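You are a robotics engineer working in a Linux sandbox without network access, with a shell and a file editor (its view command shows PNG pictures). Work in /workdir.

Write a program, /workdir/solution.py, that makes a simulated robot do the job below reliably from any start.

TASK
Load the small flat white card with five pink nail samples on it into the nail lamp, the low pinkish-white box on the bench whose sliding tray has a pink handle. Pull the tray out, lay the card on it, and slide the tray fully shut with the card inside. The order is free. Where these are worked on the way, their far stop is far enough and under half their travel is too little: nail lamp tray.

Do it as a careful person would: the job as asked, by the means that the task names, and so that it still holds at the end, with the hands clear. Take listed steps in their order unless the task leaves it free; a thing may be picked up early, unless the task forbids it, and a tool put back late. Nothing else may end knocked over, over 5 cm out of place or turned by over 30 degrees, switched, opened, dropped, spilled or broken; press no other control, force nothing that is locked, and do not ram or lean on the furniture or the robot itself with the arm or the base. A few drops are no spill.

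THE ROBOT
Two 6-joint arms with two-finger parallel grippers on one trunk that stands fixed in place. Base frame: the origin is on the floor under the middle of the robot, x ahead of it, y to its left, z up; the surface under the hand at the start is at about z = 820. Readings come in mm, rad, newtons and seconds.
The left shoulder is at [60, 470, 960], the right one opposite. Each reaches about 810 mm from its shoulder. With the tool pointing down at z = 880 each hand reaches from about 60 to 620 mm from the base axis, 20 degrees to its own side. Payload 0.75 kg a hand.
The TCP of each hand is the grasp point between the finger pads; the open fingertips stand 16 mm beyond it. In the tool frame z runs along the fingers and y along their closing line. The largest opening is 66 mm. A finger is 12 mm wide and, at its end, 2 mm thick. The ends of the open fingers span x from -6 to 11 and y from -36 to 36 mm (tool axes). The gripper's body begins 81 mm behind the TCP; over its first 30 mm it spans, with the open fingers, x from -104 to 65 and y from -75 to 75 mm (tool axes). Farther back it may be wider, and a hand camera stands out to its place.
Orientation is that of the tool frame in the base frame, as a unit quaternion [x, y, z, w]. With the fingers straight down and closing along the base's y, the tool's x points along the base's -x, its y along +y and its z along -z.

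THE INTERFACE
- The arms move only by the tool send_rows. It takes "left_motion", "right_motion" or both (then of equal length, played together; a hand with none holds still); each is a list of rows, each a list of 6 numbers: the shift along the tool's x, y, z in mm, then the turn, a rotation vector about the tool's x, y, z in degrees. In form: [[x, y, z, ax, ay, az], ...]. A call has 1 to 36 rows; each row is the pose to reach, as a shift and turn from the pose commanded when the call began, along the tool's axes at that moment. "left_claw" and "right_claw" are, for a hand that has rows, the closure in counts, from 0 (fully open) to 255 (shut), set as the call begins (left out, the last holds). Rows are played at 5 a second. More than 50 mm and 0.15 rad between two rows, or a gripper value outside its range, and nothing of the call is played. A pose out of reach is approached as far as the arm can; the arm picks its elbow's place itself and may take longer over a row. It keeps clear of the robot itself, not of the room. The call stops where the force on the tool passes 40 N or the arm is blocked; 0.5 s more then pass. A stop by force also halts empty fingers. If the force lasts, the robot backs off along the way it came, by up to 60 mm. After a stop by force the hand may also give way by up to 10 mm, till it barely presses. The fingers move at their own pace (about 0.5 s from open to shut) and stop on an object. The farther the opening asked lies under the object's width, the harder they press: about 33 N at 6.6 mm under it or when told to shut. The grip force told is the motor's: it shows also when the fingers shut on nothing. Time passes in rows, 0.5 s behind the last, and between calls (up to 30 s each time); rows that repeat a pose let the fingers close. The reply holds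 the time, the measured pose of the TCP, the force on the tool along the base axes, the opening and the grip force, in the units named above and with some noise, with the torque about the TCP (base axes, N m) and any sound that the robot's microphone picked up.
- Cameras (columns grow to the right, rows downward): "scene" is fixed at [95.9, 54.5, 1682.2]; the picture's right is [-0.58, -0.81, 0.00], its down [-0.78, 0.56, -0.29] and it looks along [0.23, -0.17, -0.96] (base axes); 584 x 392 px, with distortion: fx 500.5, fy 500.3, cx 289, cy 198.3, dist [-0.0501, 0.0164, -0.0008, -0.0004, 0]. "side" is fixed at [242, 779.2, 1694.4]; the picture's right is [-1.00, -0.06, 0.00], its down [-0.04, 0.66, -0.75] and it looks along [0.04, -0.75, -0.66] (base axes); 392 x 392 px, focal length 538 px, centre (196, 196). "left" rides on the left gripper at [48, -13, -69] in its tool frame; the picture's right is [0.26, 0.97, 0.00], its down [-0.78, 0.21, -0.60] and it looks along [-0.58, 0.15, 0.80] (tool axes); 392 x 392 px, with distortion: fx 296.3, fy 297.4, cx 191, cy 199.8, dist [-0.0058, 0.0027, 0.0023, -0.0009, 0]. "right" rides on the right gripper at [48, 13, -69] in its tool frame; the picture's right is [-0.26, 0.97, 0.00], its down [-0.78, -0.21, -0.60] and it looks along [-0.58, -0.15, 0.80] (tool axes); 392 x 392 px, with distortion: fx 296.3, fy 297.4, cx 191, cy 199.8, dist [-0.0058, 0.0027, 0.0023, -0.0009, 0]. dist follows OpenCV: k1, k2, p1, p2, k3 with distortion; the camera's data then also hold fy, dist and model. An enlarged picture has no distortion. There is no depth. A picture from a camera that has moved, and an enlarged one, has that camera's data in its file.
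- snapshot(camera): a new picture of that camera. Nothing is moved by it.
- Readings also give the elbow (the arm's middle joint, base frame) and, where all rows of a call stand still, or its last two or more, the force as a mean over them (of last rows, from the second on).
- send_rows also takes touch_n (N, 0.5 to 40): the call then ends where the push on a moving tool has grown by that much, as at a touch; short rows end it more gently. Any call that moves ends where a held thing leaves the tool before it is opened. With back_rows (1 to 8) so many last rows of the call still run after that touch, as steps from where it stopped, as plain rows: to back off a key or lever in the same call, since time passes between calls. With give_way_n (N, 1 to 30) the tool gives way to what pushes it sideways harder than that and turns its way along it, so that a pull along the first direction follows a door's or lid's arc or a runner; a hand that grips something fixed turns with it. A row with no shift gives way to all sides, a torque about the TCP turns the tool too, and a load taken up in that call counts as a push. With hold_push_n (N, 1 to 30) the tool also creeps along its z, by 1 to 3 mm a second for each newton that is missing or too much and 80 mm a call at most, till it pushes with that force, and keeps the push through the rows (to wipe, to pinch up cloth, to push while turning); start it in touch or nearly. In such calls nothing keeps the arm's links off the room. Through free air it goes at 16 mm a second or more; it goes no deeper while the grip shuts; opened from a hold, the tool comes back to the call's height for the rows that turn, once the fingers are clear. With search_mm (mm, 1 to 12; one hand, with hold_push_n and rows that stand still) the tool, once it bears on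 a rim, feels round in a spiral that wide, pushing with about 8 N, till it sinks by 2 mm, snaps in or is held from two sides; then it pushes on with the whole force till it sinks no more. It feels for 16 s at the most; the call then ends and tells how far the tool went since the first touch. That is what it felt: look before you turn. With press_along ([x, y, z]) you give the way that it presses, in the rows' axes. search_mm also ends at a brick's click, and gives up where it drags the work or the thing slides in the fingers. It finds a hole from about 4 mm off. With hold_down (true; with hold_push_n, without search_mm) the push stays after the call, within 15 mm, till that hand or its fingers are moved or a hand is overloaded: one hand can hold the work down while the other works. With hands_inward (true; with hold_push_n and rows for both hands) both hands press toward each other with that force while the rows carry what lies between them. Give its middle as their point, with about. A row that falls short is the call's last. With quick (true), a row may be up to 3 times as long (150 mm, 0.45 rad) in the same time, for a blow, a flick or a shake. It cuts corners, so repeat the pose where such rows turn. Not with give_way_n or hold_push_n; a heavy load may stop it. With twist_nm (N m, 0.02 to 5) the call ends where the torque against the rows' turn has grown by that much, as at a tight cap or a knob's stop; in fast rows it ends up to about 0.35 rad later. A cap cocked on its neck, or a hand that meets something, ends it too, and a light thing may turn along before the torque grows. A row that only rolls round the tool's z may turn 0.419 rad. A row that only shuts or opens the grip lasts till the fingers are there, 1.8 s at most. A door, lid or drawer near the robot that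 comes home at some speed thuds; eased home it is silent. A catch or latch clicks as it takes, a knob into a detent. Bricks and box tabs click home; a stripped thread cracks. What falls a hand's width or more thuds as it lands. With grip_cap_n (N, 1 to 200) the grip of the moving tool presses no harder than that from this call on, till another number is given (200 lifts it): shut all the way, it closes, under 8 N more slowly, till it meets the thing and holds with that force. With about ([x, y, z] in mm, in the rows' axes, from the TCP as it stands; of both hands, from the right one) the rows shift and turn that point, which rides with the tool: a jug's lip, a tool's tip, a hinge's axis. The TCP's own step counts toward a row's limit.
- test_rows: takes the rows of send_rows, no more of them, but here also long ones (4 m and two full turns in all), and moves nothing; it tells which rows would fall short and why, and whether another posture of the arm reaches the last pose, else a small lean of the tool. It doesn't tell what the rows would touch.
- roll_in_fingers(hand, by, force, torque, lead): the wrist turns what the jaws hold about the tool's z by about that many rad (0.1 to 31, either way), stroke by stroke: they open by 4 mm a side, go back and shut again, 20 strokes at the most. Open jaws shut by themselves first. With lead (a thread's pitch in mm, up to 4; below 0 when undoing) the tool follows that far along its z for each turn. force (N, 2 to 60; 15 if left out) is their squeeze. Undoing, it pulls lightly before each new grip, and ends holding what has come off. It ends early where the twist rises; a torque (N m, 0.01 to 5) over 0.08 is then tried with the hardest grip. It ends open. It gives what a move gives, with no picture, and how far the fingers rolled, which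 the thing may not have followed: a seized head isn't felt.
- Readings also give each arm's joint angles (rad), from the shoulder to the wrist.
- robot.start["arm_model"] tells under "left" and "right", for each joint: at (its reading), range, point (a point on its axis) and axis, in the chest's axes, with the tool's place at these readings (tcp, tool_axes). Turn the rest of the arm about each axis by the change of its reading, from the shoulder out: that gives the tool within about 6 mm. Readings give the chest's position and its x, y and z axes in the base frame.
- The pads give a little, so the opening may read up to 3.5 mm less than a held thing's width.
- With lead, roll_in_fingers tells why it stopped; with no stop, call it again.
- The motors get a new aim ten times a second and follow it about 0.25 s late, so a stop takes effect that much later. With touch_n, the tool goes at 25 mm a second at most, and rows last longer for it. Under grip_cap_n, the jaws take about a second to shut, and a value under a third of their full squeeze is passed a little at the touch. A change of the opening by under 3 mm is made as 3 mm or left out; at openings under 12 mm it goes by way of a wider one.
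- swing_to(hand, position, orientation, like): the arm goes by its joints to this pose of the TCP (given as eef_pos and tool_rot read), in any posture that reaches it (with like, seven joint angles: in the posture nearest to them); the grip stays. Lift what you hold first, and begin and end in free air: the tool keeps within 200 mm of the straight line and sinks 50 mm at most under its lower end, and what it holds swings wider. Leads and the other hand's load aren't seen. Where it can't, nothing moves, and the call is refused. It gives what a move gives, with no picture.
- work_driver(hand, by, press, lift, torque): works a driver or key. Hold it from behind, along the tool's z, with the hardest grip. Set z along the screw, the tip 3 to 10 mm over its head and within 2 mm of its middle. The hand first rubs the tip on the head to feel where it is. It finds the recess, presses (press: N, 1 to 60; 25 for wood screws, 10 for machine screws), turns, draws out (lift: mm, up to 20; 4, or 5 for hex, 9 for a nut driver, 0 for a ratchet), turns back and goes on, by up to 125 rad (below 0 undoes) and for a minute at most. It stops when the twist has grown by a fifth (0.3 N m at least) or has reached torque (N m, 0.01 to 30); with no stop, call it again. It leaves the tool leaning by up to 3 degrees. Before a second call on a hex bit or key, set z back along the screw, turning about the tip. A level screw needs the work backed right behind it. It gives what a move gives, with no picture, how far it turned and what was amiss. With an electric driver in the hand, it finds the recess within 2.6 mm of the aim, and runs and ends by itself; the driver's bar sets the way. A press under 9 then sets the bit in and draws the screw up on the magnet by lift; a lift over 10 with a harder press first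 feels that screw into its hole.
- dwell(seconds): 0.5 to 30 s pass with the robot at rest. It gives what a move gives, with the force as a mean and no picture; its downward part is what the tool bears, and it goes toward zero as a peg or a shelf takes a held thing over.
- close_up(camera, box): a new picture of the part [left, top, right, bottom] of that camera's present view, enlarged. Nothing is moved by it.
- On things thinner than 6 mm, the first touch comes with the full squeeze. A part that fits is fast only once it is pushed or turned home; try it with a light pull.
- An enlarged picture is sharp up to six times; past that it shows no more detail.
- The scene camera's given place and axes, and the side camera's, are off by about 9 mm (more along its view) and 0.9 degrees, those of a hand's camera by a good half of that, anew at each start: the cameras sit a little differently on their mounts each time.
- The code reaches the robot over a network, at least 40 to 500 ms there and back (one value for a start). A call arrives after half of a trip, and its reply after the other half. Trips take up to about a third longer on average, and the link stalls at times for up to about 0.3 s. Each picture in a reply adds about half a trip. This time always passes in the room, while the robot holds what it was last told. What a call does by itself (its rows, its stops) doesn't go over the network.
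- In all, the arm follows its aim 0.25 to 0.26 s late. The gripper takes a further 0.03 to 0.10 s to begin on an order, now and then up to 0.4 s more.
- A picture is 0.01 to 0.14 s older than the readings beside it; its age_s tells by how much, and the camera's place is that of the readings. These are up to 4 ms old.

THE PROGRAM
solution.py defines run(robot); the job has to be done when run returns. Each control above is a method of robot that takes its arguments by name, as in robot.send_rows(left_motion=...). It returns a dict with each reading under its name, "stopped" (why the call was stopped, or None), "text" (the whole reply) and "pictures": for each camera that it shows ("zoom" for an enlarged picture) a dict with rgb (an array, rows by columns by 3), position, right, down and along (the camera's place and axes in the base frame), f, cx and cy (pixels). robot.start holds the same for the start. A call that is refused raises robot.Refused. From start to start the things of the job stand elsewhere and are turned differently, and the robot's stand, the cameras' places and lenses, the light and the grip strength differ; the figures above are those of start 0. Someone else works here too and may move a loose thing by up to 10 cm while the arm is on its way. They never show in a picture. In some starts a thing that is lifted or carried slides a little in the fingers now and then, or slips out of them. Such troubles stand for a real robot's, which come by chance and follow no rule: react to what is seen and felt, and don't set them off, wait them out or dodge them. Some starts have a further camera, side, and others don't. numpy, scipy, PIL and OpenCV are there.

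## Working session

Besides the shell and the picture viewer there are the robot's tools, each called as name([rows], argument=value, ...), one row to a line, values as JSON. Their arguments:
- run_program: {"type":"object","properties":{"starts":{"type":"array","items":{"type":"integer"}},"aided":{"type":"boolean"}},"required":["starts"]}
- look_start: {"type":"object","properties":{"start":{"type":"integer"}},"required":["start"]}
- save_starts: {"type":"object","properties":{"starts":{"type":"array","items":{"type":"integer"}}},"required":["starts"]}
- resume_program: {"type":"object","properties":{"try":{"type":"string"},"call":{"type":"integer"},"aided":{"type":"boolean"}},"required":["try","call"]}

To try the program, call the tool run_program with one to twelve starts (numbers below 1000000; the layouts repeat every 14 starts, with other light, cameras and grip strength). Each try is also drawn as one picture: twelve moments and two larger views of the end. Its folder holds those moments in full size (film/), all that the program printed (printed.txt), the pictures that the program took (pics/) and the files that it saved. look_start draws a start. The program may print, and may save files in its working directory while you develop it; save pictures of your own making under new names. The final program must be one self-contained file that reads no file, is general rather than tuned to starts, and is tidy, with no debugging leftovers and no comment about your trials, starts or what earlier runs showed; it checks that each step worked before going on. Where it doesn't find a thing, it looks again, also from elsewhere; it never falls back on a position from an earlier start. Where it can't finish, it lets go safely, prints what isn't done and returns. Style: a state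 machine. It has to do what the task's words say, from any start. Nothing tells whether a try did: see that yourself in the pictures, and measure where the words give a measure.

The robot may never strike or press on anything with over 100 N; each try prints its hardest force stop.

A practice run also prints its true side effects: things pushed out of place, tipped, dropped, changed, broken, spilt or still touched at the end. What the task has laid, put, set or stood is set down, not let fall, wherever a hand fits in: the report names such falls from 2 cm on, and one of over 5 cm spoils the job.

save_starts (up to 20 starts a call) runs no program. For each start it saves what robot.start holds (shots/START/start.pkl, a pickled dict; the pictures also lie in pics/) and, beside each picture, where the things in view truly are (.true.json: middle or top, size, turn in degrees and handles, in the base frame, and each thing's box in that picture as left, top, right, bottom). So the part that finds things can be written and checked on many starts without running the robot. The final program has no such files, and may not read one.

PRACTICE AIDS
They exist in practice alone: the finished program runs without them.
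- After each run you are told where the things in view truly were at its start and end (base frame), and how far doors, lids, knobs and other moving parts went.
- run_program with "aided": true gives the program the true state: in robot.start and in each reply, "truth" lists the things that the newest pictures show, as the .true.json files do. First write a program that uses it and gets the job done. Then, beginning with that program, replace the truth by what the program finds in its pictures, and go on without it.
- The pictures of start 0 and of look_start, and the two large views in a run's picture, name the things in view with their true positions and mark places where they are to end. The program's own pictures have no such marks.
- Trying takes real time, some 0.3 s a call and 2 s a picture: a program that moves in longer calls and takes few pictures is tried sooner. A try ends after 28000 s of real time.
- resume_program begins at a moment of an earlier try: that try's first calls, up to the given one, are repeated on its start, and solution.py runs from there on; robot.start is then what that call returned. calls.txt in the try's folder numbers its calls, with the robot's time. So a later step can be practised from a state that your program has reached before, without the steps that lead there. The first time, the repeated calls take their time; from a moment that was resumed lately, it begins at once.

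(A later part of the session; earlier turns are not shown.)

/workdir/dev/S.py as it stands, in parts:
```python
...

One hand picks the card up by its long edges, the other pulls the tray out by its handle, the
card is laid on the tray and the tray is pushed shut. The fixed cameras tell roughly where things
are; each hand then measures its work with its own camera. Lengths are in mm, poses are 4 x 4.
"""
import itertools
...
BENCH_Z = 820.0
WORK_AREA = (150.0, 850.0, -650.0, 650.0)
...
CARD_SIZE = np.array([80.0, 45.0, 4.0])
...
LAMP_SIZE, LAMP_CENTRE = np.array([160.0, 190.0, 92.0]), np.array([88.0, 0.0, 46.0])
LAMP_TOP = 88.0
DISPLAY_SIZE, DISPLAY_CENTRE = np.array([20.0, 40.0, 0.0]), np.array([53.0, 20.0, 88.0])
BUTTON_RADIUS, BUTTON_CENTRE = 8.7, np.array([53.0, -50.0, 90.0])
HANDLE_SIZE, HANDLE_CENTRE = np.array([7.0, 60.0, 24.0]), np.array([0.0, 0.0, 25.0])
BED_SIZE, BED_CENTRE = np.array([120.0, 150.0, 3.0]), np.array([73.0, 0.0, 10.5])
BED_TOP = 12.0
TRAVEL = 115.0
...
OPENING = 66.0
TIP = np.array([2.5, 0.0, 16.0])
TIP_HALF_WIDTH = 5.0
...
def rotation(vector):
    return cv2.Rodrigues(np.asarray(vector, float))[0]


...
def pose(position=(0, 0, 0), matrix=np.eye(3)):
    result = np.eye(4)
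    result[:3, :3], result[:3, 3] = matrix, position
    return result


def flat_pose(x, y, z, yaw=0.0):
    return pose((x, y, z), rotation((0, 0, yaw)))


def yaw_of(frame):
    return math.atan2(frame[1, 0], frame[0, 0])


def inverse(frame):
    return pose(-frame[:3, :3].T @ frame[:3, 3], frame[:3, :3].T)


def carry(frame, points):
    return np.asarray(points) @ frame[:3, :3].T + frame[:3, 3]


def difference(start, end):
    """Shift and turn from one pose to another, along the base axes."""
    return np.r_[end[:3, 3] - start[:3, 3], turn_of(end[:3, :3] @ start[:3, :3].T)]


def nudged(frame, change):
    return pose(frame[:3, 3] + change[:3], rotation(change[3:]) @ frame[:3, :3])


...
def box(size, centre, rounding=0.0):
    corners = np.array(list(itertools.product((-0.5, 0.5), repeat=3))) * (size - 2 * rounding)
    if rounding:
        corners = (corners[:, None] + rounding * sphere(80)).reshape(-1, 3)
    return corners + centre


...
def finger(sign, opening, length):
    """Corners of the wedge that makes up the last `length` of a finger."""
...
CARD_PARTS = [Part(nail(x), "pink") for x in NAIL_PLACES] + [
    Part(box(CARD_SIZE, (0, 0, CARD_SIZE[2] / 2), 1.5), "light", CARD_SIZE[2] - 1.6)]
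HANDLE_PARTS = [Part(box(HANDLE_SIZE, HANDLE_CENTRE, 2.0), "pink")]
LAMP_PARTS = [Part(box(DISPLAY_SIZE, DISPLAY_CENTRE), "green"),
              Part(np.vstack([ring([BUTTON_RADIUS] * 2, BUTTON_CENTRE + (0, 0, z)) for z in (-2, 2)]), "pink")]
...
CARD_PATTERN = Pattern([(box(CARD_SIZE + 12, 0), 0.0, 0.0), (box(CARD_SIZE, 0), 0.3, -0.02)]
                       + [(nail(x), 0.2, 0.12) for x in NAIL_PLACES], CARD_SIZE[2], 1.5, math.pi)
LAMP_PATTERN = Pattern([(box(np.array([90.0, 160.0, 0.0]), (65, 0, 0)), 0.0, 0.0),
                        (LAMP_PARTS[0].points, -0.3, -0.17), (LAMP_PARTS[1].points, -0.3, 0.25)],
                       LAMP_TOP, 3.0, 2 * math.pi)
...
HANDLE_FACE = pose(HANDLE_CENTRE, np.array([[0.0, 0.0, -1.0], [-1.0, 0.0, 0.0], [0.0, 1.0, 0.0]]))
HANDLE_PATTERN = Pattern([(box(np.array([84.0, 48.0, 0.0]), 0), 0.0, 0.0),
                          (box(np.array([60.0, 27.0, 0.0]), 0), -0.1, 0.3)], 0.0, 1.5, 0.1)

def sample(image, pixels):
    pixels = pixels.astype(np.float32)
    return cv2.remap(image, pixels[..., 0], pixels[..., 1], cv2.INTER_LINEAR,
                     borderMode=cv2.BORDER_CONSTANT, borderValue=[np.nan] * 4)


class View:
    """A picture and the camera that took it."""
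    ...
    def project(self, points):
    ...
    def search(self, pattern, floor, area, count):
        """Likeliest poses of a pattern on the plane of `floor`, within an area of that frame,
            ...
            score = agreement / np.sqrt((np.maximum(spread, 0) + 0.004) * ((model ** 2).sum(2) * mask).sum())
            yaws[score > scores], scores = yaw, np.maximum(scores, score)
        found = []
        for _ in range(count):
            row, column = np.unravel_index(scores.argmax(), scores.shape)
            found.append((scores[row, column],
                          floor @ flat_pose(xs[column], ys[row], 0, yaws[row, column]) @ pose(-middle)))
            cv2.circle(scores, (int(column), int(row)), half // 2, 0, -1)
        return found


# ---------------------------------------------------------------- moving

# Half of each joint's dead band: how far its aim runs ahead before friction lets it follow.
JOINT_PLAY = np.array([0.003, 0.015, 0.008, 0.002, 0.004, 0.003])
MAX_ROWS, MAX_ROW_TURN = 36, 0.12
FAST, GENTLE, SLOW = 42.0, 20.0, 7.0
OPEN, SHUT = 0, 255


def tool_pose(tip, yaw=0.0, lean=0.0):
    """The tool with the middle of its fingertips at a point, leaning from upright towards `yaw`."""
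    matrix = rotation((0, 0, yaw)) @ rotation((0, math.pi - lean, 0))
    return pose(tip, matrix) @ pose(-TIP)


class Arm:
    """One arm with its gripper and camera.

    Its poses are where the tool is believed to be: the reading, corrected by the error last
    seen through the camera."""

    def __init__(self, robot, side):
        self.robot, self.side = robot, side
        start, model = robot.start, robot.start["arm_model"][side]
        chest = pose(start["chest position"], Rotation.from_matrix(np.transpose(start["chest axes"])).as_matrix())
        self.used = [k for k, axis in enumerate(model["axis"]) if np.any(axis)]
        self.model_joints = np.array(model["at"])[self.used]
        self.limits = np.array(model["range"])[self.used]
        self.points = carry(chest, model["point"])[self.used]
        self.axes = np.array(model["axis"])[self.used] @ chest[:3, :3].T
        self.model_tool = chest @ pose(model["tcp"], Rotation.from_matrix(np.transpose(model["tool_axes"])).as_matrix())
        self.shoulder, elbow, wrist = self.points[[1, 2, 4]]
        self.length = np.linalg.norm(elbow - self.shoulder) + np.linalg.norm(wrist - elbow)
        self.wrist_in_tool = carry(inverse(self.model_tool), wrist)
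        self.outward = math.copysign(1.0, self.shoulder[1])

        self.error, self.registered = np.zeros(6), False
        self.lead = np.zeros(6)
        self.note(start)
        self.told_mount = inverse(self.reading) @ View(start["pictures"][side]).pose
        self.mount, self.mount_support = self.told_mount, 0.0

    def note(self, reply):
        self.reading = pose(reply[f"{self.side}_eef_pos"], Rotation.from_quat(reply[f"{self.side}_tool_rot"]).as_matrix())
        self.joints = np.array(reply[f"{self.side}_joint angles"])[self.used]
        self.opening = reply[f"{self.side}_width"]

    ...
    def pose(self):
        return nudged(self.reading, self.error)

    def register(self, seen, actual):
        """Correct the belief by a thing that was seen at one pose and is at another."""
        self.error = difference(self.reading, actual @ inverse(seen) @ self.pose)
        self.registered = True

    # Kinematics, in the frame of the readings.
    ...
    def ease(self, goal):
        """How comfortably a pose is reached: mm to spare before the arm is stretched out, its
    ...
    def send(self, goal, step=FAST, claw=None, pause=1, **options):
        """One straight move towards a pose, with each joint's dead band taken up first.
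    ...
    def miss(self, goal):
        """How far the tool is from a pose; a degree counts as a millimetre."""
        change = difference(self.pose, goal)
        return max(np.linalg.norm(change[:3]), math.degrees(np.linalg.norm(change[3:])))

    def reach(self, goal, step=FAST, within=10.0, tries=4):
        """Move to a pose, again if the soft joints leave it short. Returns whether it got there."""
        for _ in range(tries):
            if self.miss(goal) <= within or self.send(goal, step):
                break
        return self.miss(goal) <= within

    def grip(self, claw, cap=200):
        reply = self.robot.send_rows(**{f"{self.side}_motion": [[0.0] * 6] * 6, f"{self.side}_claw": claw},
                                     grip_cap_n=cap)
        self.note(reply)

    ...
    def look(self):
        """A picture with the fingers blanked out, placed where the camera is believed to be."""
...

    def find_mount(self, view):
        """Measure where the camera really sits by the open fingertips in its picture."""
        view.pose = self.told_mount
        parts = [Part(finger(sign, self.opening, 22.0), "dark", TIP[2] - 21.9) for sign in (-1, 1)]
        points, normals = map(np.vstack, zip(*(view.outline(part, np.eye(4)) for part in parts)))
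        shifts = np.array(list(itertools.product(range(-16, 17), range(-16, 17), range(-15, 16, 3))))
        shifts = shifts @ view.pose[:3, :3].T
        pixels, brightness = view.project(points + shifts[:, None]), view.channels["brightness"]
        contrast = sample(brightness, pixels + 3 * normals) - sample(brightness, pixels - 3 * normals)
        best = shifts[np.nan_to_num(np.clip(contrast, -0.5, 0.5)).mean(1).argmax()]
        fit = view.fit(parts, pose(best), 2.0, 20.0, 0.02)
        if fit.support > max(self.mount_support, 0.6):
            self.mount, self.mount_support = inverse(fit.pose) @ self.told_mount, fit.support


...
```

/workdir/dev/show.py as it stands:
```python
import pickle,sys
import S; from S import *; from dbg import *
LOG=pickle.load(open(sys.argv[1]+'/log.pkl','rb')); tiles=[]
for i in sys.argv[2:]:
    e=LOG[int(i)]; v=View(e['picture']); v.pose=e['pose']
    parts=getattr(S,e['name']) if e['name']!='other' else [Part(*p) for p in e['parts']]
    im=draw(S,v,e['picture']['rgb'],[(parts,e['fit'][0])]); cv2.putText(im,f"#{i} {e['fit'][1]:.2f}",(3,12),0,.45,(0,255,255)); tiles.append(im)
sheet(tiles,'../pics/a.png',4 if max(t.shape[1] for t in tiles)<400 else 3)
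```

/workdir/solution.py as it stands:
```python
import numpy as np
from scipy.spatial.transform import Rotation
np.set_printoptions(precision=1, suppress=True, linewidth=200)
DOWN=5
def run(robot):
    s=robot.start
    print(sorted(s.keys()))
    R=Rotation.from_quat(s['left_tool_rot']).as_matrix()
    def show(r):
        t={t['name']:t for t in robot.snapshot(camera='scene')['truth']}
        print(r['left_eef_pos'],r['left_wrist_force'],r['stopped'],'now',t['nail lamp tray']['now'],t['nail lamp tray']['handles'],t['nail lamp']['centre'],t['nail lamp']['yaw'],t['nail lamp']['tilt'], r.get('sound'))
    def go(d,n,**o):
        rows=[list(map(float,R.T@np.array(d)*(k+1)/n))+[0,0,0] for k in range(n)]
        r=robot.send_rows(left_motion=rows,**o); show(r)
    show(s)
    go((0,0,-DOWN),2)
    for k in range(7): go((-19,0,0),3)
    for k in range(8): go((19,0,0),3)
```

```bash
cd /workdir/dev; python3 - <<'EOF'
import re
p=open('p1_head.py').read()
p=p.replace('''One hand picks the card up by its long edges, the other pulls the tray out by its handle, the
card is laid on the tray and the tray is pushed shut. The fixed cameras tell roughly where things
are; each hand then measures its work with its own camera. Lengths are in mm, poses are 4 x 4.
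''','''One hand steadies the light lamp while the other pulls the tray out by its handle. The card is
picked up by its long edges and laid on the tray, and the tray is shut as it was opened. The fixed
cameras tell where things are and check each step; each hand measures its own work with its own
camera. Lengths are in mm, angles in rad, poses are 4 x 4 matrices in the base frame.
''')
open('p1_head.py','w').write(p)

p=open('p2_vision.py').read()
p=p.replace('''

def sample(image''','''
# All that it takes to find a thing: its pattern, the pattern's plane, its parts, and the room that a close-up shows.
Thing = namedtuple("Thing", "pattern plane parts room")
CARD = Thing(CARD_PATTERN, pose(), CARD_PARTS, box(CARD_SIZE + 30, 0))
HANDLE = Thing(HANDLE_PATTERN, HANDLE_FACE, HANDLE_PARTS, box(HANDLE_SIZE + 30, HANDLE_CENTRE))
LAMP = Thing(LAMP_PATTERN, pose(), LAMP_PARTS, np.vstack([box(np.array([60.0, 150.0, 0.0]), (53, 0, LAMP_TOP)),
                                                         HANDLE.room, HANDLE.room - (TRAVEL, 0, 0)]))
SURE = 0.75


def sample(image''')
p+='''

    def find(self, thing, guess, radius):
        """The best fit of a thing near a guess, for a camera that may be tilted or misplaced."""
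        found = []
        for tilt, rise in itertools.product((-0.09, 0.0, 0.09), (-14.0, 0.0, 14.0)):
            floor = nudged(guess, np.r_[0, 0, rise, tilt * self.pose[:3, 0]]) @ thing.plane
            found += self.search(thing.pattern, floor, (-radius, radius, -radius, radius), 1)
        found.sort(key=lambda candidate: -candidate[0])
        return max((self.fit(thing.parts, frame @ inverse(thing.plane), 6.0, 30.0, 0.1) for _, frame in found[:4]),
                   key=lambda fit: fit.support)

    def grounded(self, frame, height):
        """A pose seen from afar, slid along the line of sight onto a level surface."""
        ray = frame[:3, 3] - self.pose[:3, 3]
        return flat_pose(*(self.pose[:3, 3] + ray * (height - self.pose[2, 3]) / ray[2]), yaw_of(frame))

    def travel(self, lamp):
        """How far the tray of a lamp in this picture stands out, or None if its handle isn't seen."""
        fit = max((self.fit(HANDLE_PARTS, lamp @ pose((-out, 0, 0)), 7.0, (30.0, 2.0, 0.05), 0.005)
                   for out in np.linspace(0, TRAVEL, 13)), key=lambda fit: fit.support)
        return -(inverse(lamp) @ fit.pose)[0, 3] if fit.support > 0.55 else None
'''
p=p.replace("        return found\n\n\n    def find","        return found\n\n    def find")
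open('p2_vision.py','w').write(p)

p=open('p3_arm.py').read()
p=p.replace("JOINT_PLAY = np.array([0.003, 0.015, 0.008, 0.002, 0.004, 0.003])","JOINT_PLAY = np.array([0.0025, 0.013, 0.007, 0.002, 0.003, 0.0025])")
p=p.replace('''OPEN, SHUT = 0, 255
''','''OPEN, SHUT = 0, 255
SAFE_Z = BENCH_Z + 130.0


class Setback(Exception):
    """A step has not worked."""
''')
p=p.replace('''

class Arm:''','''

def backed(tool, distance):
    return tool @ pose((0, 0, -distance))


def raised(frame, height):
    return pose((0, 0, height)) @ frame


class Arm:''')
p=p.replace('''        self.error, self.registered = np.zeros(6), False
        self.lead = np.zeros(6)
''','''        self.rest = tool_pose(self.shoulder + (140, 40 * self.outward, 105))

        self.error, self.lead = np.zeros(6), np.zeros(6)
''').replace('''        self.outward = math.copysign(1.0, self.shoulder[1])

        self.rest''','''        self.outward = math.copysign(1.0, self.shoulder[1])
        self.rest''')
p=p.replace('''        self.registered = True
''','''
    def level(self, seen, height):
        """Correct the belief by a thing that lies flat at a known height. Returns where it lies."""
        upright, tool = rotation(np.cross(seen[:3, 2], (0, 0, 1))), self.pose[:3, 3]
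        x, y, _ = tool + upright @ (seen[:3, 3] - tool)
        actual = flat_pose(x, y, height, yaw_of(upright @ seen[:3, :3]))
        self.register(seen, actual)
        return actual

    def bearing(self, point):
        return math.atan2(point[1] - self.shoulder[1], point[0] - self.shoulder[0])
''')
p=p.replace('''    def reach(self, goal, step=FAST, within=10.0, tries=4):
        """Move to a pose, again if the soft joints leave it short. Returns whether it got there."""
        for _ in range(tries):
            if self.miss(goal) <= within or self.send(goal, step):
                break
        return self.miss(goal) <= within
''','''    def reach(self, goal, step=FAST, within=10.0, tries=3):
        """Move to a pose, again if the soft joints leave it short."""
        for _ in range(tries):
            if self.miss(goal) <= within:
                break
            if self.send(goal, step):
                raise Setback(f"the {self.side} arm was stopped")
        if self.miss(goal) > within + 15:
            raise Setback(f"the {self.side} arm did not get to its place")

    def park(self):
        """Back away, rise and go to the side, out of the cameras' way."""
        if carry(self.pose, TIP)[2] < SAFE_Z:
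            self.send(backed(self.pose, 45), GENTLE)
            self.send(raised(backed(self.pose, 25), max(0.0, SAFE_Z - 20 - carry(self.pose, TIP)[2])))
        self.error = np.zeros(6)
        for _ in range(3):
            if self.miss(self.rest) > 25:
                self.send(self.rest)

    def hold_down(self, force):
        """Sink until the tool presses straight down with a force, and keep pressing."""
        reply = self.robot.send_rows(**{f"{self.side}_motion": [[0.0] * 6] * 20}, hold_push_n=force, hold_down=True,
                                     press_along=[-float(up) for up in self.pose[2, :3]])
        self.note(reply)
''')
p=p.replace('''    def find_mount(self, view):''','''    def sight(self, thing, guess, radius=0.0):
        """Where the hand camera sees a thing that is close to a guess, or within a radius of it."""
        view = self.look()
        fit = view.find(thing, guess, radius) if radius else view.fit(thing.parts, guess, 5.0, 30.0, 0.04)
        return fit.pose if fit.support > SURE else None

    def find_mount(self, view):''')
open('p3_arm.py','w').write(p)
EOF
cat > p4_job.py <<'EOF'


# ---------------------------------------------------------------- planning

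# Points on the open gripper, in the tool frame.
GRIPPER = np.vstack([finger(sign, OPENING, length) for sign in (-1, 1) for length in (10, 25, 40, 55, 70, 85)]
                    + [list(itertools.product((-45, 0, 45), np.linspace(-75, 75, 5), (-81,))),
                       list(itertools.product((-104, -75, 65), (-25, 0, 25), (-81, -111)))])
CARD_RIM = np.array(list(itertools.product(np.linspace(-0.5, 0.5, 5), (-0.5, 0.5), (0.0,)))) * CARD_SIZE
PICK_LEANS = np.radians([15, 20, 25, 30, 35, 40])
COMFORT = 25.0

# An arm, the tool's pose in the card's frame, and how much room and reach that leaves.
Grasp = namedtuple("Grasp", "arm tool margin")


def gap(points, size, centre):
    """Least distance from some points to a box."""
    return np.linalg.norm(np.maximum(np.abs(points - centre) - size / 2, 0), axis=1).min()


def first_comfortable(options):
    """Of (margin, choice) in the order of liking, the first with margin enough, or else the best."""
    return max(options, key=lambda option: min(option[0], COMFORT))


class Layout:
    """Where the lamp stands and how far its tray is out."""

    def __init__(self, lamp, travel):
        self.lamp, self.travel = lamp, travel
        self.tray = lamp @ pose((-travel, 0, 0))

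    def over_bed(self, card):
        return gap((inverse(self.tray) @ card)[None, :3, 3] * (1, 1, 0), BED_SIZE, BED_CENTRE * (1, 1, 0)) == 0

    def well_laid(self, card):
        rim = carry(inverse(self.tray) @ card, CARD_RIM)
        return bool(np.all(np.abs(rim - BED_CENTRE)[:, :2] < BED_SIZE[:2] / 2 + 3))

    def clearance(self, card, tool):
        """Least distance from the lamp to the open gripper and, on the bench, to the card."""
        gripper = carry(tool, GRIPPER)
        gaps = [gap(carry(inverse(self.lamp), gripper), LAMP_SIZE, LAMP_CENTRE),
                gap(carry(inverse(self.tray), gripper), HANDLE_SIZE, HANDLE_CENTRE)]
        if card[2, 3] < BENCH_Z + BED_TOP / 2:
            low = np.vstack([gripper, carry(raised(card, BED_TOP), CARD_RIM)])
            gaps.append(gap(carry(inverse(self.tray), low), BED_SIZE + (30, 0, 0), BED_CENTRE))
        return min(gaps)

    def margin(self, arm, card, tool):
        return min(arm.ease(card @ tool), 2 * self.clearance(card, card @ tool))

    def plan_lay(self, arm, point, tool):
        """(margin, pose) for a card that is held by a tool pose and is to lie at a point."""
        cards = [flat_pose(*point, arm.bearing(point) + turn) @ flat_pose(0, 0, 0, math.pi - yaw_of(tool))
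                 for turn in np.radians([0, -12, 12, -24, 24])]
        return first_comfortable((self.margin(arm, card, tool), card) for card in cards)

    def plan_grasp(self, arms, card, destination):
        """The most upright grasp with which an arm takes the card to destination(arm)."""
        options = []
        for lean, arm, yaw in itertools.product(PICK_LEANS, arms, (0.0, math.pi)):
            if math.cos(yaw_of(card) + yaw - arm.bearing(card[:3, 3])) > -0.2:
                tool = tool_pose((0, 0, TIP_HALF_WIDTH * math.sin(lean)), yaw, lean)
                margin = self.margin(arm, card, tool)
                if margin > 0:
                    margin = min(margin, self.plan_lay(arm, destination(arm), tool)[0])
                options.append((margin, Grasp(arm, tool, margin)))
        return first_comfortable(options)[1]

    def bed_spot(self, arm):
        return carry(self.tray, (min(68.0, self.travel - 45), 15 * arm.outward, BED_TOP))

    def side_spot(self, arm):
        return carry(self.lamp, (-90.0, 200 * arm.outward, 0))

    def plan_steadying(self, arm):
        """(margin, pose) with the shut fingertips on the lamp's top, well away from its button."""
        options = []
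        for depth, aside in ((100, 68), (88, 78)):
            for lean in np.radians([25, 30, 35, 40, 45, 50, 55]):
                point = carry(self.lamp, (depth, aside * arm.outward, LAMP_TOP + TIP_HALF_WIDTH * math.sin(lean)))
                tool = tool_pose(point, arm.bearing(point), lean)
                options.append((arm.ease(tool), tool))
        return first_comfortable(options)

    def plan_pull(self, arm):
        """(margin, tool pose in the tray's frame) for taking the handle by its ends."""
        tools = [tool_pose(HANDLE_CENTRE + (4, 0, -4), 0, lean) for lean in np.radians([35, 40, 45])]
        return first_comfortable((min(arm.ease(self.lamp @ pose((-out, 0, 0)) @ tool) for out in (0, TRAVEL)), tool)
                                 for tool in tools)


# ---------------------------------------------------------------- the job

STEADYING_FORCE, HANDLE_GRIP, CARD_GRIP = 12.0, 20.0, 10.0
OPEN_ENOUGH, SHUT_ENOUGH, OVERTRAVEL = TRAVEL - 10, 1.2, 4.0
CARRY_HEIGHT = 30.0
MAX_SURVEYS = 16


class Job:
    """The state machine. Each state returns the next; all work leads back to `survey`, which
    looks at how things stand and chooses what to do."""

    def __init__(self, robot):
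        self.robot = robot
        self.arms = [Arm(robot, "right"), Arm(robot, "left")]
        self.cameras = [camera for camera in ("scene", "side") if camera in robot.start["pictures"]]
        self.shut_readings = {}
        self.layout = self.card = self.grasp = self.held = None
        self.loaded = False
        self.surveys = 0

    def run(self):
        state = self.survey
        while state:
            try:
                state = state()
            except (Setback, self.robot.Refused) as setback:
                print(f"{state.__name__}: {setback}")
                state = None if state == self.let_go else self.let_go

    # Looking.

    def close_up(self, camera, view, points):
        pixels = view.project(points)
        middle, half = (pixels.max(0) + pixels.min(0)) / 2, np.maximum(np.ptp(pixels, axis=0) / 2, 33)
        half = np.minimum(half, view.size / 2 - 1)
        middle = np.clip(middle, half, view.size - 1 - half)
        frame = [int(edge) for edge in np.r_[middle - half, middle + half]]
        return View(self.robot.close_up(camera=camera, box=frame)["pictures"]["zoom"])

    def watch(self, camera, view, thing):
        """(close-up, pose) of a thing that a fixed camera sees, or None."""
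        for score, guess in view.search(thing.pattern, flat_pose(0, 0, BENCH_Z), WORK_AREA, 4):
            if score > 0.3:
                zoom = self.close_up(camera, view, carry(guess, thing.room))
                fit = zoom.fit(thing.parts, guess, 6.0, 15.0, (0.002, 0.002, 0.1))
                if fit.support > SURE:
                    return zoom, fit.pose
        return None

    def watch_lamp(self, camera, view):
        sighting = self.watch(camera, view, LAMP)
        travel = sighting and sighting[0].travel(sighting[1])
        if travel is None:
            return None
        if not self.layout and abs(travel) < 5:
            self.shut_readings[camera] = travel
        return Layout(sighting[0].grounded(sighting[1], BENCH_Z), travel - self.shut_readings.get(camera, 0.0))

    def look_around(self):
        """The layout and the card's pose, each None if it isn't seen."""
        layout = card = None
        for camera in self.cameras:
            view = View(self.robot.snapshot(camera=camera)["pictures"][camera])
            seen, sighting = self.watch_lamp(camera, view), self.watch(camera, view, CARD)
            layout = layout or seen
            if sighting and layout:
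                layout = seen or layout
                card = sighting[0].grounded(sighting[1], BENCH_Z + BED_TOP)
                if not layout.over_bed(card):
                    card = sighting[0].grounded(sighting[1], BENCH_Z)
                break
        return layout, card

    # States.

    def survey(self):
        for arm in self.arms:
            arm.park()
        layout, self.card = self.look_around()
        if layout is None:
            print("Not done: the lamp was not found.")
            return None
        self.layout = layout
        if self.card is not None:
            self.loaded = layout.over_bed(self.card) and layout.well_laid(self.card)
        if self.loaded and layout.travel < SHUT_ENOUGH:
            print("Done: the card is in the lamp and the tray is shut.")
            return None
        self.surveys += 1
        if self.surveys > MAX_SURVEYS:
            print("Not done: " + ("the tray is not shut." if self.loaded else "the card is not in the lamp."))
            return None
        if self.loaded:
            return self.move_tray(-OVERTRAVEL)
        if self.card is None:
            return self.move_tray(-OVERTRAVEL if layout.travel > TRAVEL / 2 else TRAVEL)
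        return self.choose_grasp

    def move_tray(self, travel):
        self.wanted_travel = travel
        return self.steady_lamp

    def choose_grasp(self):
        layout, is_open = self.layout, self.layout.travel > OPEN_ENOUGH
        opened = layout if is_open else Layout(layout.lamp, TRAVEL)
        self.grasp = opened.plan_grasp(self.arms, self.card, opened.bed_spot)
        if self.grasp.margin > 12 or layout.over_bed(self.card):
            self.to_bed = True
            return self.gauge_tray if is_open else self.move_tray(TRAVEL)
        self.grasp, self.to_bed = layout.plan_grasp(self.arms, self.card, layout.side_spot), False
        if self.grasp.margin > 4:
            return self.approach_card
        if layout.travel > 10:
            return self.move_tray(-OVERTRAVEL)
        raise Setback("the card lies where no hand can take it")

    def steady_lamp(self):
        layout = self.layout
        self.helper, self.puller = max(itertools.permutations(self.arms), key=lambda arms: min(
            layout.plan_steadying(arms[0])[0], layout.plan_pull(arms[1])[0]))
        arm, touch = self.helper, layout.plan_steadying(self.helper)[1]
        marks = carry(layout.lamp, (DISPLAY_CENTRE + BUTTON_CENTRE) / 2)
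        outlook = backed(pose(marks, touch[:3, :3]), 110)
        for radius in (110.0, 40.0):
            arm.reach(outlook, within=6)
            seen = arm.sight(LAMP, layout.lamp, radius)
            if seen is None:
                raise Setback("the hand camera does not see the lamp")
            arm.register(seen, layout.lamp)
        arm.grip(SHUT)
        arm.reach(raised(touch, 35), GENTLE, within=5)
        arm.reach(raised(touch, 10), GENTLE, within=4)
        arm.hold_down(STEADYING_FORCE)
        if arm.miss(touch) > 12:
            raise Setback("the fingertips are not on the lamp")
        return self.take_handle

    def take_handle(self):
        arm, tray = self.puller, self.layout.tray
        goal = tray @ self.layout.plan_pull(arm)[1]

        def aim(radius=0.0):
            seen = arm.sight(HANDLE, tray, radius)
            if seen is None:
                raise Setback("the hand camera does not see the handle")
            arm.register(seen, tray)
            return (inverse(goal) @ arm.pose)[:3, 3]

        arm.reach(backed(goal, 120))
        aim(90.0)
        arm.reach(backed(goal, 75), within=4)
        aim(30.0)
        for _ in range(4):
            for distance in (50, 35, 24):
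                arm.reach(backed(goal, distance), GENTLE, within=3, tries=1)
                off = aim()
            if abs(off[1]) < 1.6:
                for distance in (12, 0):
                    arm.reach(backed(goal, distance), SLOW, within=3, tries=1)
                    off = aim()
                if np.linalg.norm(off) < 6:
                    arm.grip(SHUT, HANDLE_GRIP)
                    if abs(arm.opening - HANDLE_SIZE[1]) < 4:
                        return self.slide_tray
                    arm.grip(OPEN)
            arm.reach(backed(goal, 65), GENTLE, tries=1)
        raise Setback("the fingers did not get round the handle")

    def slide_tray(self):
        arm, layout = self.puller, self.layout
        goal = layout.lamp @ pose((-self.wanted_travel, 0, 0)) @ inverse(layout.tray) @ arm.pose
        arm.reach(goal, SLOW, within=2, tries=2)
        return self.let_go

    def gauge_tray(self):
        """The empty hand measures the tray in the posture in which it will lay the card."""
        layout, (arm, tool, _) = self.layout, self.grasp
        lay = layout.plan_lay(arm, layout.bed_spot(arm), tool)[1] @ tool
        for distance, radius in ((125, 90.0), (85, 30.0)):
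            arm.reach(backed(pose(carry(layout.tray, HANDLE_CENTRE), lay[:3, :3]), distance), within=5)
            seen = arm.sight(HANDLE, layout.tray, radius)
            if seen is None:
                raise Setback("the hand camera does not see the handle")
            arm.register(seen, layout.tray)
        self.error_at_tray = arm.error
        return self.approach_card

    def approach_card(self):
        arm, tool, _ = self.grasp
        planned = self.card
        for distance, radius in ((110, 120.0), (70, 120.0), (42, 40.0), (20, 0.0)):
            arm.reach(backed(self.card @ tool, distance), FAST if distance > 50 else GENTLE, within=5, tries=2)
            seen = arm.sight(CARD, self.card, radius)
            if seen is None:
                raise Setback("the hand camera does not see the card")
            if seen[:3, 0] @ self.card[:3, 0] < 0:
                seen = seen @ flat_pose(0, 0, 0, math.pi)
            before, self.card = self.card, arm.level(seen, planned[2, 3])
            change = difference(before, self.card)
            if abs(change[5]) > 0.3 or np.linalg.norm(change[:3]) > (60 if distance > 100 else 20):
                raise Setback("the card has moved")
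        return self.pick_card

    def pick_card(self):
        arm, tool, _ = self.grasp
        arm.reach(raised(self.card @ tool, -2.5), SLOW, within=3.5, tries=2)
        arm.grip(SHUT, CARD_GRIP)
        self.held = inverse(tool)
        self.check_hold()
        arm.reach(raised(self.card @ tool, CARRY_HEIGHT + self.card[2, 3] - BENCH_Z), SLOW, within=6)
        self.check_hold()
        return self.carry_card

    def check_hold(self):
        arm = self.grasp.arm
        seen = arm.sight(CARD, arm.pose @ self.held) if abs(arm.opening - CARD_SIZE[1]) < 5 else None
        if seen is None:
            self.held = None
            raise Setback("the card is not between the fingers")
        self.held = inverse(arm.pose) @ seen

    def carry_card(self):
        layout, (arm, tool, _) = self.layout, self.grasp
        spot = layout.bed_spot(arm) if self.to_bed else layout.side_spot(arm)
        self.target = layout.plan_lay(arm, spot, tool)[1]
        above = raised(self.target @ tool, BENCH_Z + CARRY_HEIGHT - spot[2])
        if self.to_bed:
            beside = nudged(above, np.r_[layout.lamp[:3, :3] @ (-15, 130 * arm.outward, 0), 0, 0, 0])
            arm.error = self.error_at_tray
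            arm.reach(beside, GENTLE, within=6)
            self.check_hold()
        arm.reach(above, GENTLE, within=6)
        self.check_hold()
        return self.lay_card

    def lay_card(self):
        arm, tool, _ = self.grasp
        goal = self.target @ tool
        rim = carry(goal @ self.held, CARD_RIM)
        shift = self.target[:3, 3] - rim.mean(0)
        shift[2] = max(0.0, self.target[2, 3] - rim[:, 2].min()) - 1.0
        arm.reach(pose(shift) @ goal, SLOW, within=3, tries=2)
        self.held = None
        return self.let_go

    def let_go(self):
        """Set down what is held, open the hands and take them away."""
        for arm in self.arms:
            if self.held is not None and arm is self.grasp.arm:
                card = arm.pose @ self.held
                floor = BENCH_Z + BED_TOP * self.layout.over_bed(card)
                arm.send(raised(arm.pose, floor - card[2, 3]), SLOW)
                self.held = None
        for arm in sorted(self.arms, key=lambda arm: -arm.opening):
            if arm.opening < 10:
                arm.send(raised(arm.pose, 45), GENTLE)
            if arm.opening < OPENING - 2:
                arm.grip(OPEN)
            arm.park()
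        return self.survey


def run(robot):
    Job(robot).run()
EOF
cat >> d_log.py <<'EOF'
def _truth(robot):
    t = robot.snapshot(camera='scene').get('truth')
    if not t: return ''
    t = {k['name']: k for k in t}; out = []
    if 'nail lamp' in t: out.append('lamp %s %s tilt %s' % (t['nail lamp']['centre'], t['nail lamp']['yaw'], t['nail lamp']['tilt']))
    if 'nail lamp tray' in t: out.append('tray %s' % t['nail lamp tray']['now'])
    if 'nail sample card' in t: out.append('card %s %s tilt %s' % (t['nail sample card']['centre'], t['nail sample card']['yaw'], t['nail sample card']['tilt']))
    return ' | '.join(out)
def _wrap(name):
    f = getattr(Job, name)
    def g(self):
        print('==', name, _truth(self.robot) if 'truth' in self.robot.start else '')
        r = f(self)
        if name == 'survey' and self.layout: print('   lamp', self.layout.lamp[:3, 3], '%.1f' % math.degrees(yaw_of(self.layout.lamp)), 'travel %.1f' % self.layout.travel, 'card', None if self.card is None else (self.card[:3, 3], round(math.degrees(yaw_of(self.card)))), self.loaded)
        if name == 'choose_grasp': print('   grasp', self.grasp.arm.side, 'lean %.0f' % math.degrees(math.acos(-self.grasp.tool[2, 2])), 'margin %.0f' % self.grasp.margin, self.to_bed)
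        return r
    g.__name__ = name
    setattr(Job, name, g)
for _n in 'survey choose_grasp steady_lamp take_handle slide_tray gauge_tray approach_card pick_card carry_card lay_card let_go drag_card search'.split():
    if hasattr(Job, _n): _wrap(_n)
_hd = Arm.hold_down
def hd(self, f):
    b = self.pose; _hd(self, f); print('   hold', self.side[0], 'moved', difference(b, self.pose)[:3], 'tip', carry(self.pose, TIP), self.reply[self.side + '_wrist_force'], self.reply['stopped'], [l for l in self.reply['text'].split('\n') if not l.startswith(('left_', 'right_', 'chest', 'time'))])
Arm.hold_down = hd
import builtins, io
_buf = open('log.txt', 'w')
def print(*a, **k):
    builtins.print(*a, file=_buf, flush=True)
    if not str(a[0]).startswith(('  ', '==')): builtins.print(*a)
EOF
cat > build.sh <<'EOF'
#!/bin/bash
cd /workdir/dev
cat p1_head.py p2_vision.py p3_arm.py p4_job.py > S.py
if [ "$1" = final ]; then cp S.py ../solution.py; else cat S.py d_log.py > ../solution.py; fi
python3 -m py_compile ../solution.py
EOF
chmod +x build.sh; ./build.sh; python3 -c "
import S"
```

```text
(no output)
```

run_program(starts=[0], aided=true)

```text
start 0: the program ran to its end; ended at 298 s after 227 calls; force stops 0; side effects: none; picture: runs/008_start0/film.png
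truly, at the start (base frame, mm): nail lamp tray middle [551.0, 50.0, 831.0], slid to 0.0 (shut 0.0, open 115.0); nail sample card middle [312.0, -202.0, 823.0], turned 63.0 degrees; squeegee middle [360.0, 260.0, 832.0], turned 90.0 degrees; nail lamp start button middle [535.0, 0.0, 909.0], slid to -0.0 (shut 0.0, open 2.0); folded glasses middle [550.0, 230.0, 841.0], turned -82.0 degrees; nail lamp middle [570.0, 50.0, 864.0], turned -90.0 degrees; glass cleaner spray middle [430.0, 425.0, 955.0], turned -30.0 degrees; wax tablet middle [620.0, -220.0, 829.0], turned -90.0 degrees; tap aerator middle [550.0, 380.0, 827.0], turned -90.0 degrees; wax tablet middle [620.0, -280.0, 829.0], turned -90.0 degrees; battery tester middle [545.0, -407.0, 829.0], turned -90.0 degrees; rechargeable battery middle [630.0, -360.0, 845.0], turned -90.0 degrees; mouth guard middle [634.0, 343.0, 826.0], turned -60.0 degrees; wax warmer dial middle [703.0, -210.0, 860.0], turned to 0.0 degrees (shut 0.0, open 160.0); rechargeable battery middle [630.0, -395.0, 845.0], turned -90.0 degrees
truly, at the end (base frame, mm): nail lamp tray middle [551.0, 50.0, 831.0], slid to 0.0 (shut 0.0, open 115.0); nail sample card middle [312.0, -202.0, 823.0], turned 63.0 degrees; glass cleaner spray middle [430.0, 425.0, 955.0], turned -30.0 degrees; gel brush middle [360.0, -750.0, 825.0], turned 90.0 degrees; squeegee middle [360.0, 260.0, 832.0], turned 90.0 degrees; battery tester test button middle [545.0, -464.0, 839.0], slid to -0.0 (shut 0.0, open 2.0); battery tester middle [545.0, -407.0, 829.0], turned -90.0 degrees; electric toothbrush button middle [605.0, -550.0, 920.0], slid to -0.0 (shut 0.0, open 2.0); battery tester minus spring middle [545.0, -345.0, 829.0], slid to -0.0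 (shut 0.0, open 3.0)
truly, parts that move: nail lamp tray slides from 0 (shut) to 115 (open) mm: 0 at the start, 0 to 0 on the way, 0 at the end; nail lamp start button slides from 0 (shut) to 2 (open) mm: -0 at the start, -0 to -0 on the way, -0 at the end; wax warmer dial turns from 0 (shut) to 160 (open) degrees: 0 at the start, 0 to 0 on the way, 0 at the end; battery tester test button slides from 0 (shut) to 2 (open) mm: -0 at the start, -0 to -0 on the way, -0 at the end; wax warmer lid turns from 0 (shut) to 100 (open) degrees: -0 at the start, -0 to -0 on the way, -0 at the end; ultrasonic cleaner start button slides from 0 (shut) to 2 (open) mm: -0 at the start, -0 to -0 on the way, -0 at the end; dental drawer slides from 0 (shut) to 495 (open) mm: 0 at the start, 0 to 0 on the way, 0 at the end; electric toothbrush button slides from 0 (shut) to 2 (open) mm: -0 at the start, -0 to -0 on the way, -0 at the end
steady_lamp: the hand camera does not see the lamp
steady_lamp: the hand camera does not see the lamp
steady_lamp: the hand camera does not see the lamp
steady_lamp: the hand camera does not see the lamp
steady_lamp: the hand camera does not see the lamp
steady_lamp: the hand camera does not see the lamp
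steady_lamp: the hand camera does not see the lamp
steady_lamp: the hand camera does not see the lamp
steady_lamp: the hand camera does not see the lamp
steady_lamp: the hand camera does not see the lamp
steady_lamp: the hand camera does not see the lamp
steady_lamp: the hand camera does not see the lamp
steady_lamp: the hand camera does not see the lamp
steady_lamp: the hand camera does not see the lamp
steady_lamp: the hand camera does not see the lamp
steady_lamp: the hand camera does not see the lamp
Not done: the card is not in the lamp.
```

```bash
cd /workdir/dev; head -32 ../runs/008_start0/log.txt | cut -c1-220; python3 show.py ../runs/008_start0 0 14 15 16 17 18 19 20
```

```text
== survey lamp [570.0, 50.0, 864.0] -90.0 tilt 0 | tray 0.0 | card [312.0, -202.0, 823.0] 63.0 tilt 0
   send r tip [ 200.1 -509.9 1064.9] len 360 left [-0.3  2.3 -2.3] [-0.3  1.1  0.1] F [7.9, 0.1, 4.2] w 66.0 t 2.9  
   send l tip [ 199.7  510.1 1064.9] len 388 left [-1.3 -2.4 -5.1] [ 0.8  1.3 -0.1] F [9.3, 1.0, 5.7] w 66.0 t 5.9  
   fit#0 LAMP_PARTS 1.00 [497.4  67.1 820.5] [ 0.   0.  -1.2] moved [1.4 0.1 0.5]
   fit#1 HANDLE_PARTS 0.83 [494.7  67.1 820.5] [-0.   0.2 -1.1] moved [-2.8 -0.   0. ]
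   fit#2 HANDLE_PARTS 0.83 [494.7  67.1 820.5] [-0.   0.2 -1.1] moved [ 6.8 -0.2 -0. ]
   fit#3 HANDLE_PARTS 0.00 [478.3  67.5 820.5] [ 0.   0.  -1.2] moved [0. 0. 0.]
   fit#4 HANDLE_PARTS 0.00 [468.7  67.7 820.5] [ 0.   0.  -1.2] moved [0. 0. 0.]
   fit#5 HANDLE_PARTS 0.00 [459.1  67.8 820.5] [ 0.   0.  -1.2] moved [0. 0. 0.]
   fit#6 HANDLE_PARTS 0.00 [449.5  68.  820.5] [ 0.   0.  -1.2] moved [0. 0. 0.]
   fit#7 HANDLE_PARTS 0.00 [440.   68.2 820.5] [ 0.   0.  -1.2] moved [0. 0. 0.]
   fit#8 HANDLE_PARTS 0.00 [430.4  68.4 820.5] [ 0.   0.  -1.2] moved [0. 0. 0.]
   fit#9 HANDLE_PARTS 0.00 [420.8  68.6 820.5] [ 0.   0.  -1.2] moved [0. 0. 0.]
   fit#10 HANDLE_PARTS 0.00 [411.2  68.8 820.5] [ 0.   0.  -1.2] moved [0. 0. 0.]
   fit#11 HANDLE_PARTS 0.00 [401.6  69.  820.5] [ 0.   0.  -1.2] moved [0. 0. 0.]
   fit#12 HANDLE_PARTS 0.00 [392.   69.2 820.5] [ 0.   0.  -1.2] moved [0. 0. 0.]
   fit#13 HANDLE_PARTS 0.00 [382.5  69.4 820.5] [ 0.   0.  -1.2] moved [0. 0. 0.]
   fit#14 CARD_PARTS 0.98 [ 326.2 -184.3  816. ] [ 0.  -0.  62.8] moved [ 0.7 -0.8 -4. ]
   lamp [497.7  67.1 820. ] -1.2 travel 0.0 card (array([ 325.2, -183.2,  820. ]), 63) False
== choose_grasp tray 0.0 | card [312.0, -202.0, 823.0] 63.0 tilt 0
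   grasp right lean 25 margin 29 True
== steady_lamp tray 0.0 | card [312.0, -202.0, 823.0] 63.0 tilt 0
   send r tip [498.9   6.2 973.7] len 596 left [ 4.4 -1.2 17.1] [ 0.6 -1.8  0.2] F [-8.5, -12.0, 0.8] w 66.0 t 14.4  
   send r tip [498.9   6.2 973.7] len 18 left [-0.8 -1.4  9.2] [ 0.9 -0.1 -0.5] F [0.5, 1.8, -6.8] w 66.0 t 15.4  
   send r tip [498.9   6.2 973.7] len 9 left [-0.2 -0.2 -0.4] [-0.4 -0.1  0.4] F [14.0, 16.7, 0.2] w 66.0 t 16.4  
   fit#15 other 0.93 [2.6 1.8 0.8] [-0.4 -0.2 -1.4] moved [ 0.8 -0.8 -0.9]
   fit#16 LAMP_PARTS 0.97 [482.9  57.4 825.9] [-0.6 -1.9  1.2] moved [ 16.1   7.2 -11.2]
   fit#17 LAMP_PARTS 0.97 [483.6  57.7 825.4] [-0.4 -2.2  1.5] moved [-7.5 -2.   5.4]
   fit#18 LAMP_PARTS 0.97 [483.9  57.8 825.3] [-0.3 -2.3  1.5] moved [-10.1  -2.    5.8]
   fit#19 LAMP_PARTS 0.97 [484.   57.9 825.2] [-0.3 -2.3  1.6] moved [-25.4 -13.3  18.1]
   error r [17.9  7.7 -6.8] [ 0.6  1.9 -2.4]
   send r tip [498.9   6.2 973.7] len 20 left [-0.8  2.  -0.6] [-0.2 -0.1 -0. ] F [14.6, 16.9, 0.5] w 66.0 t 19.5  
```

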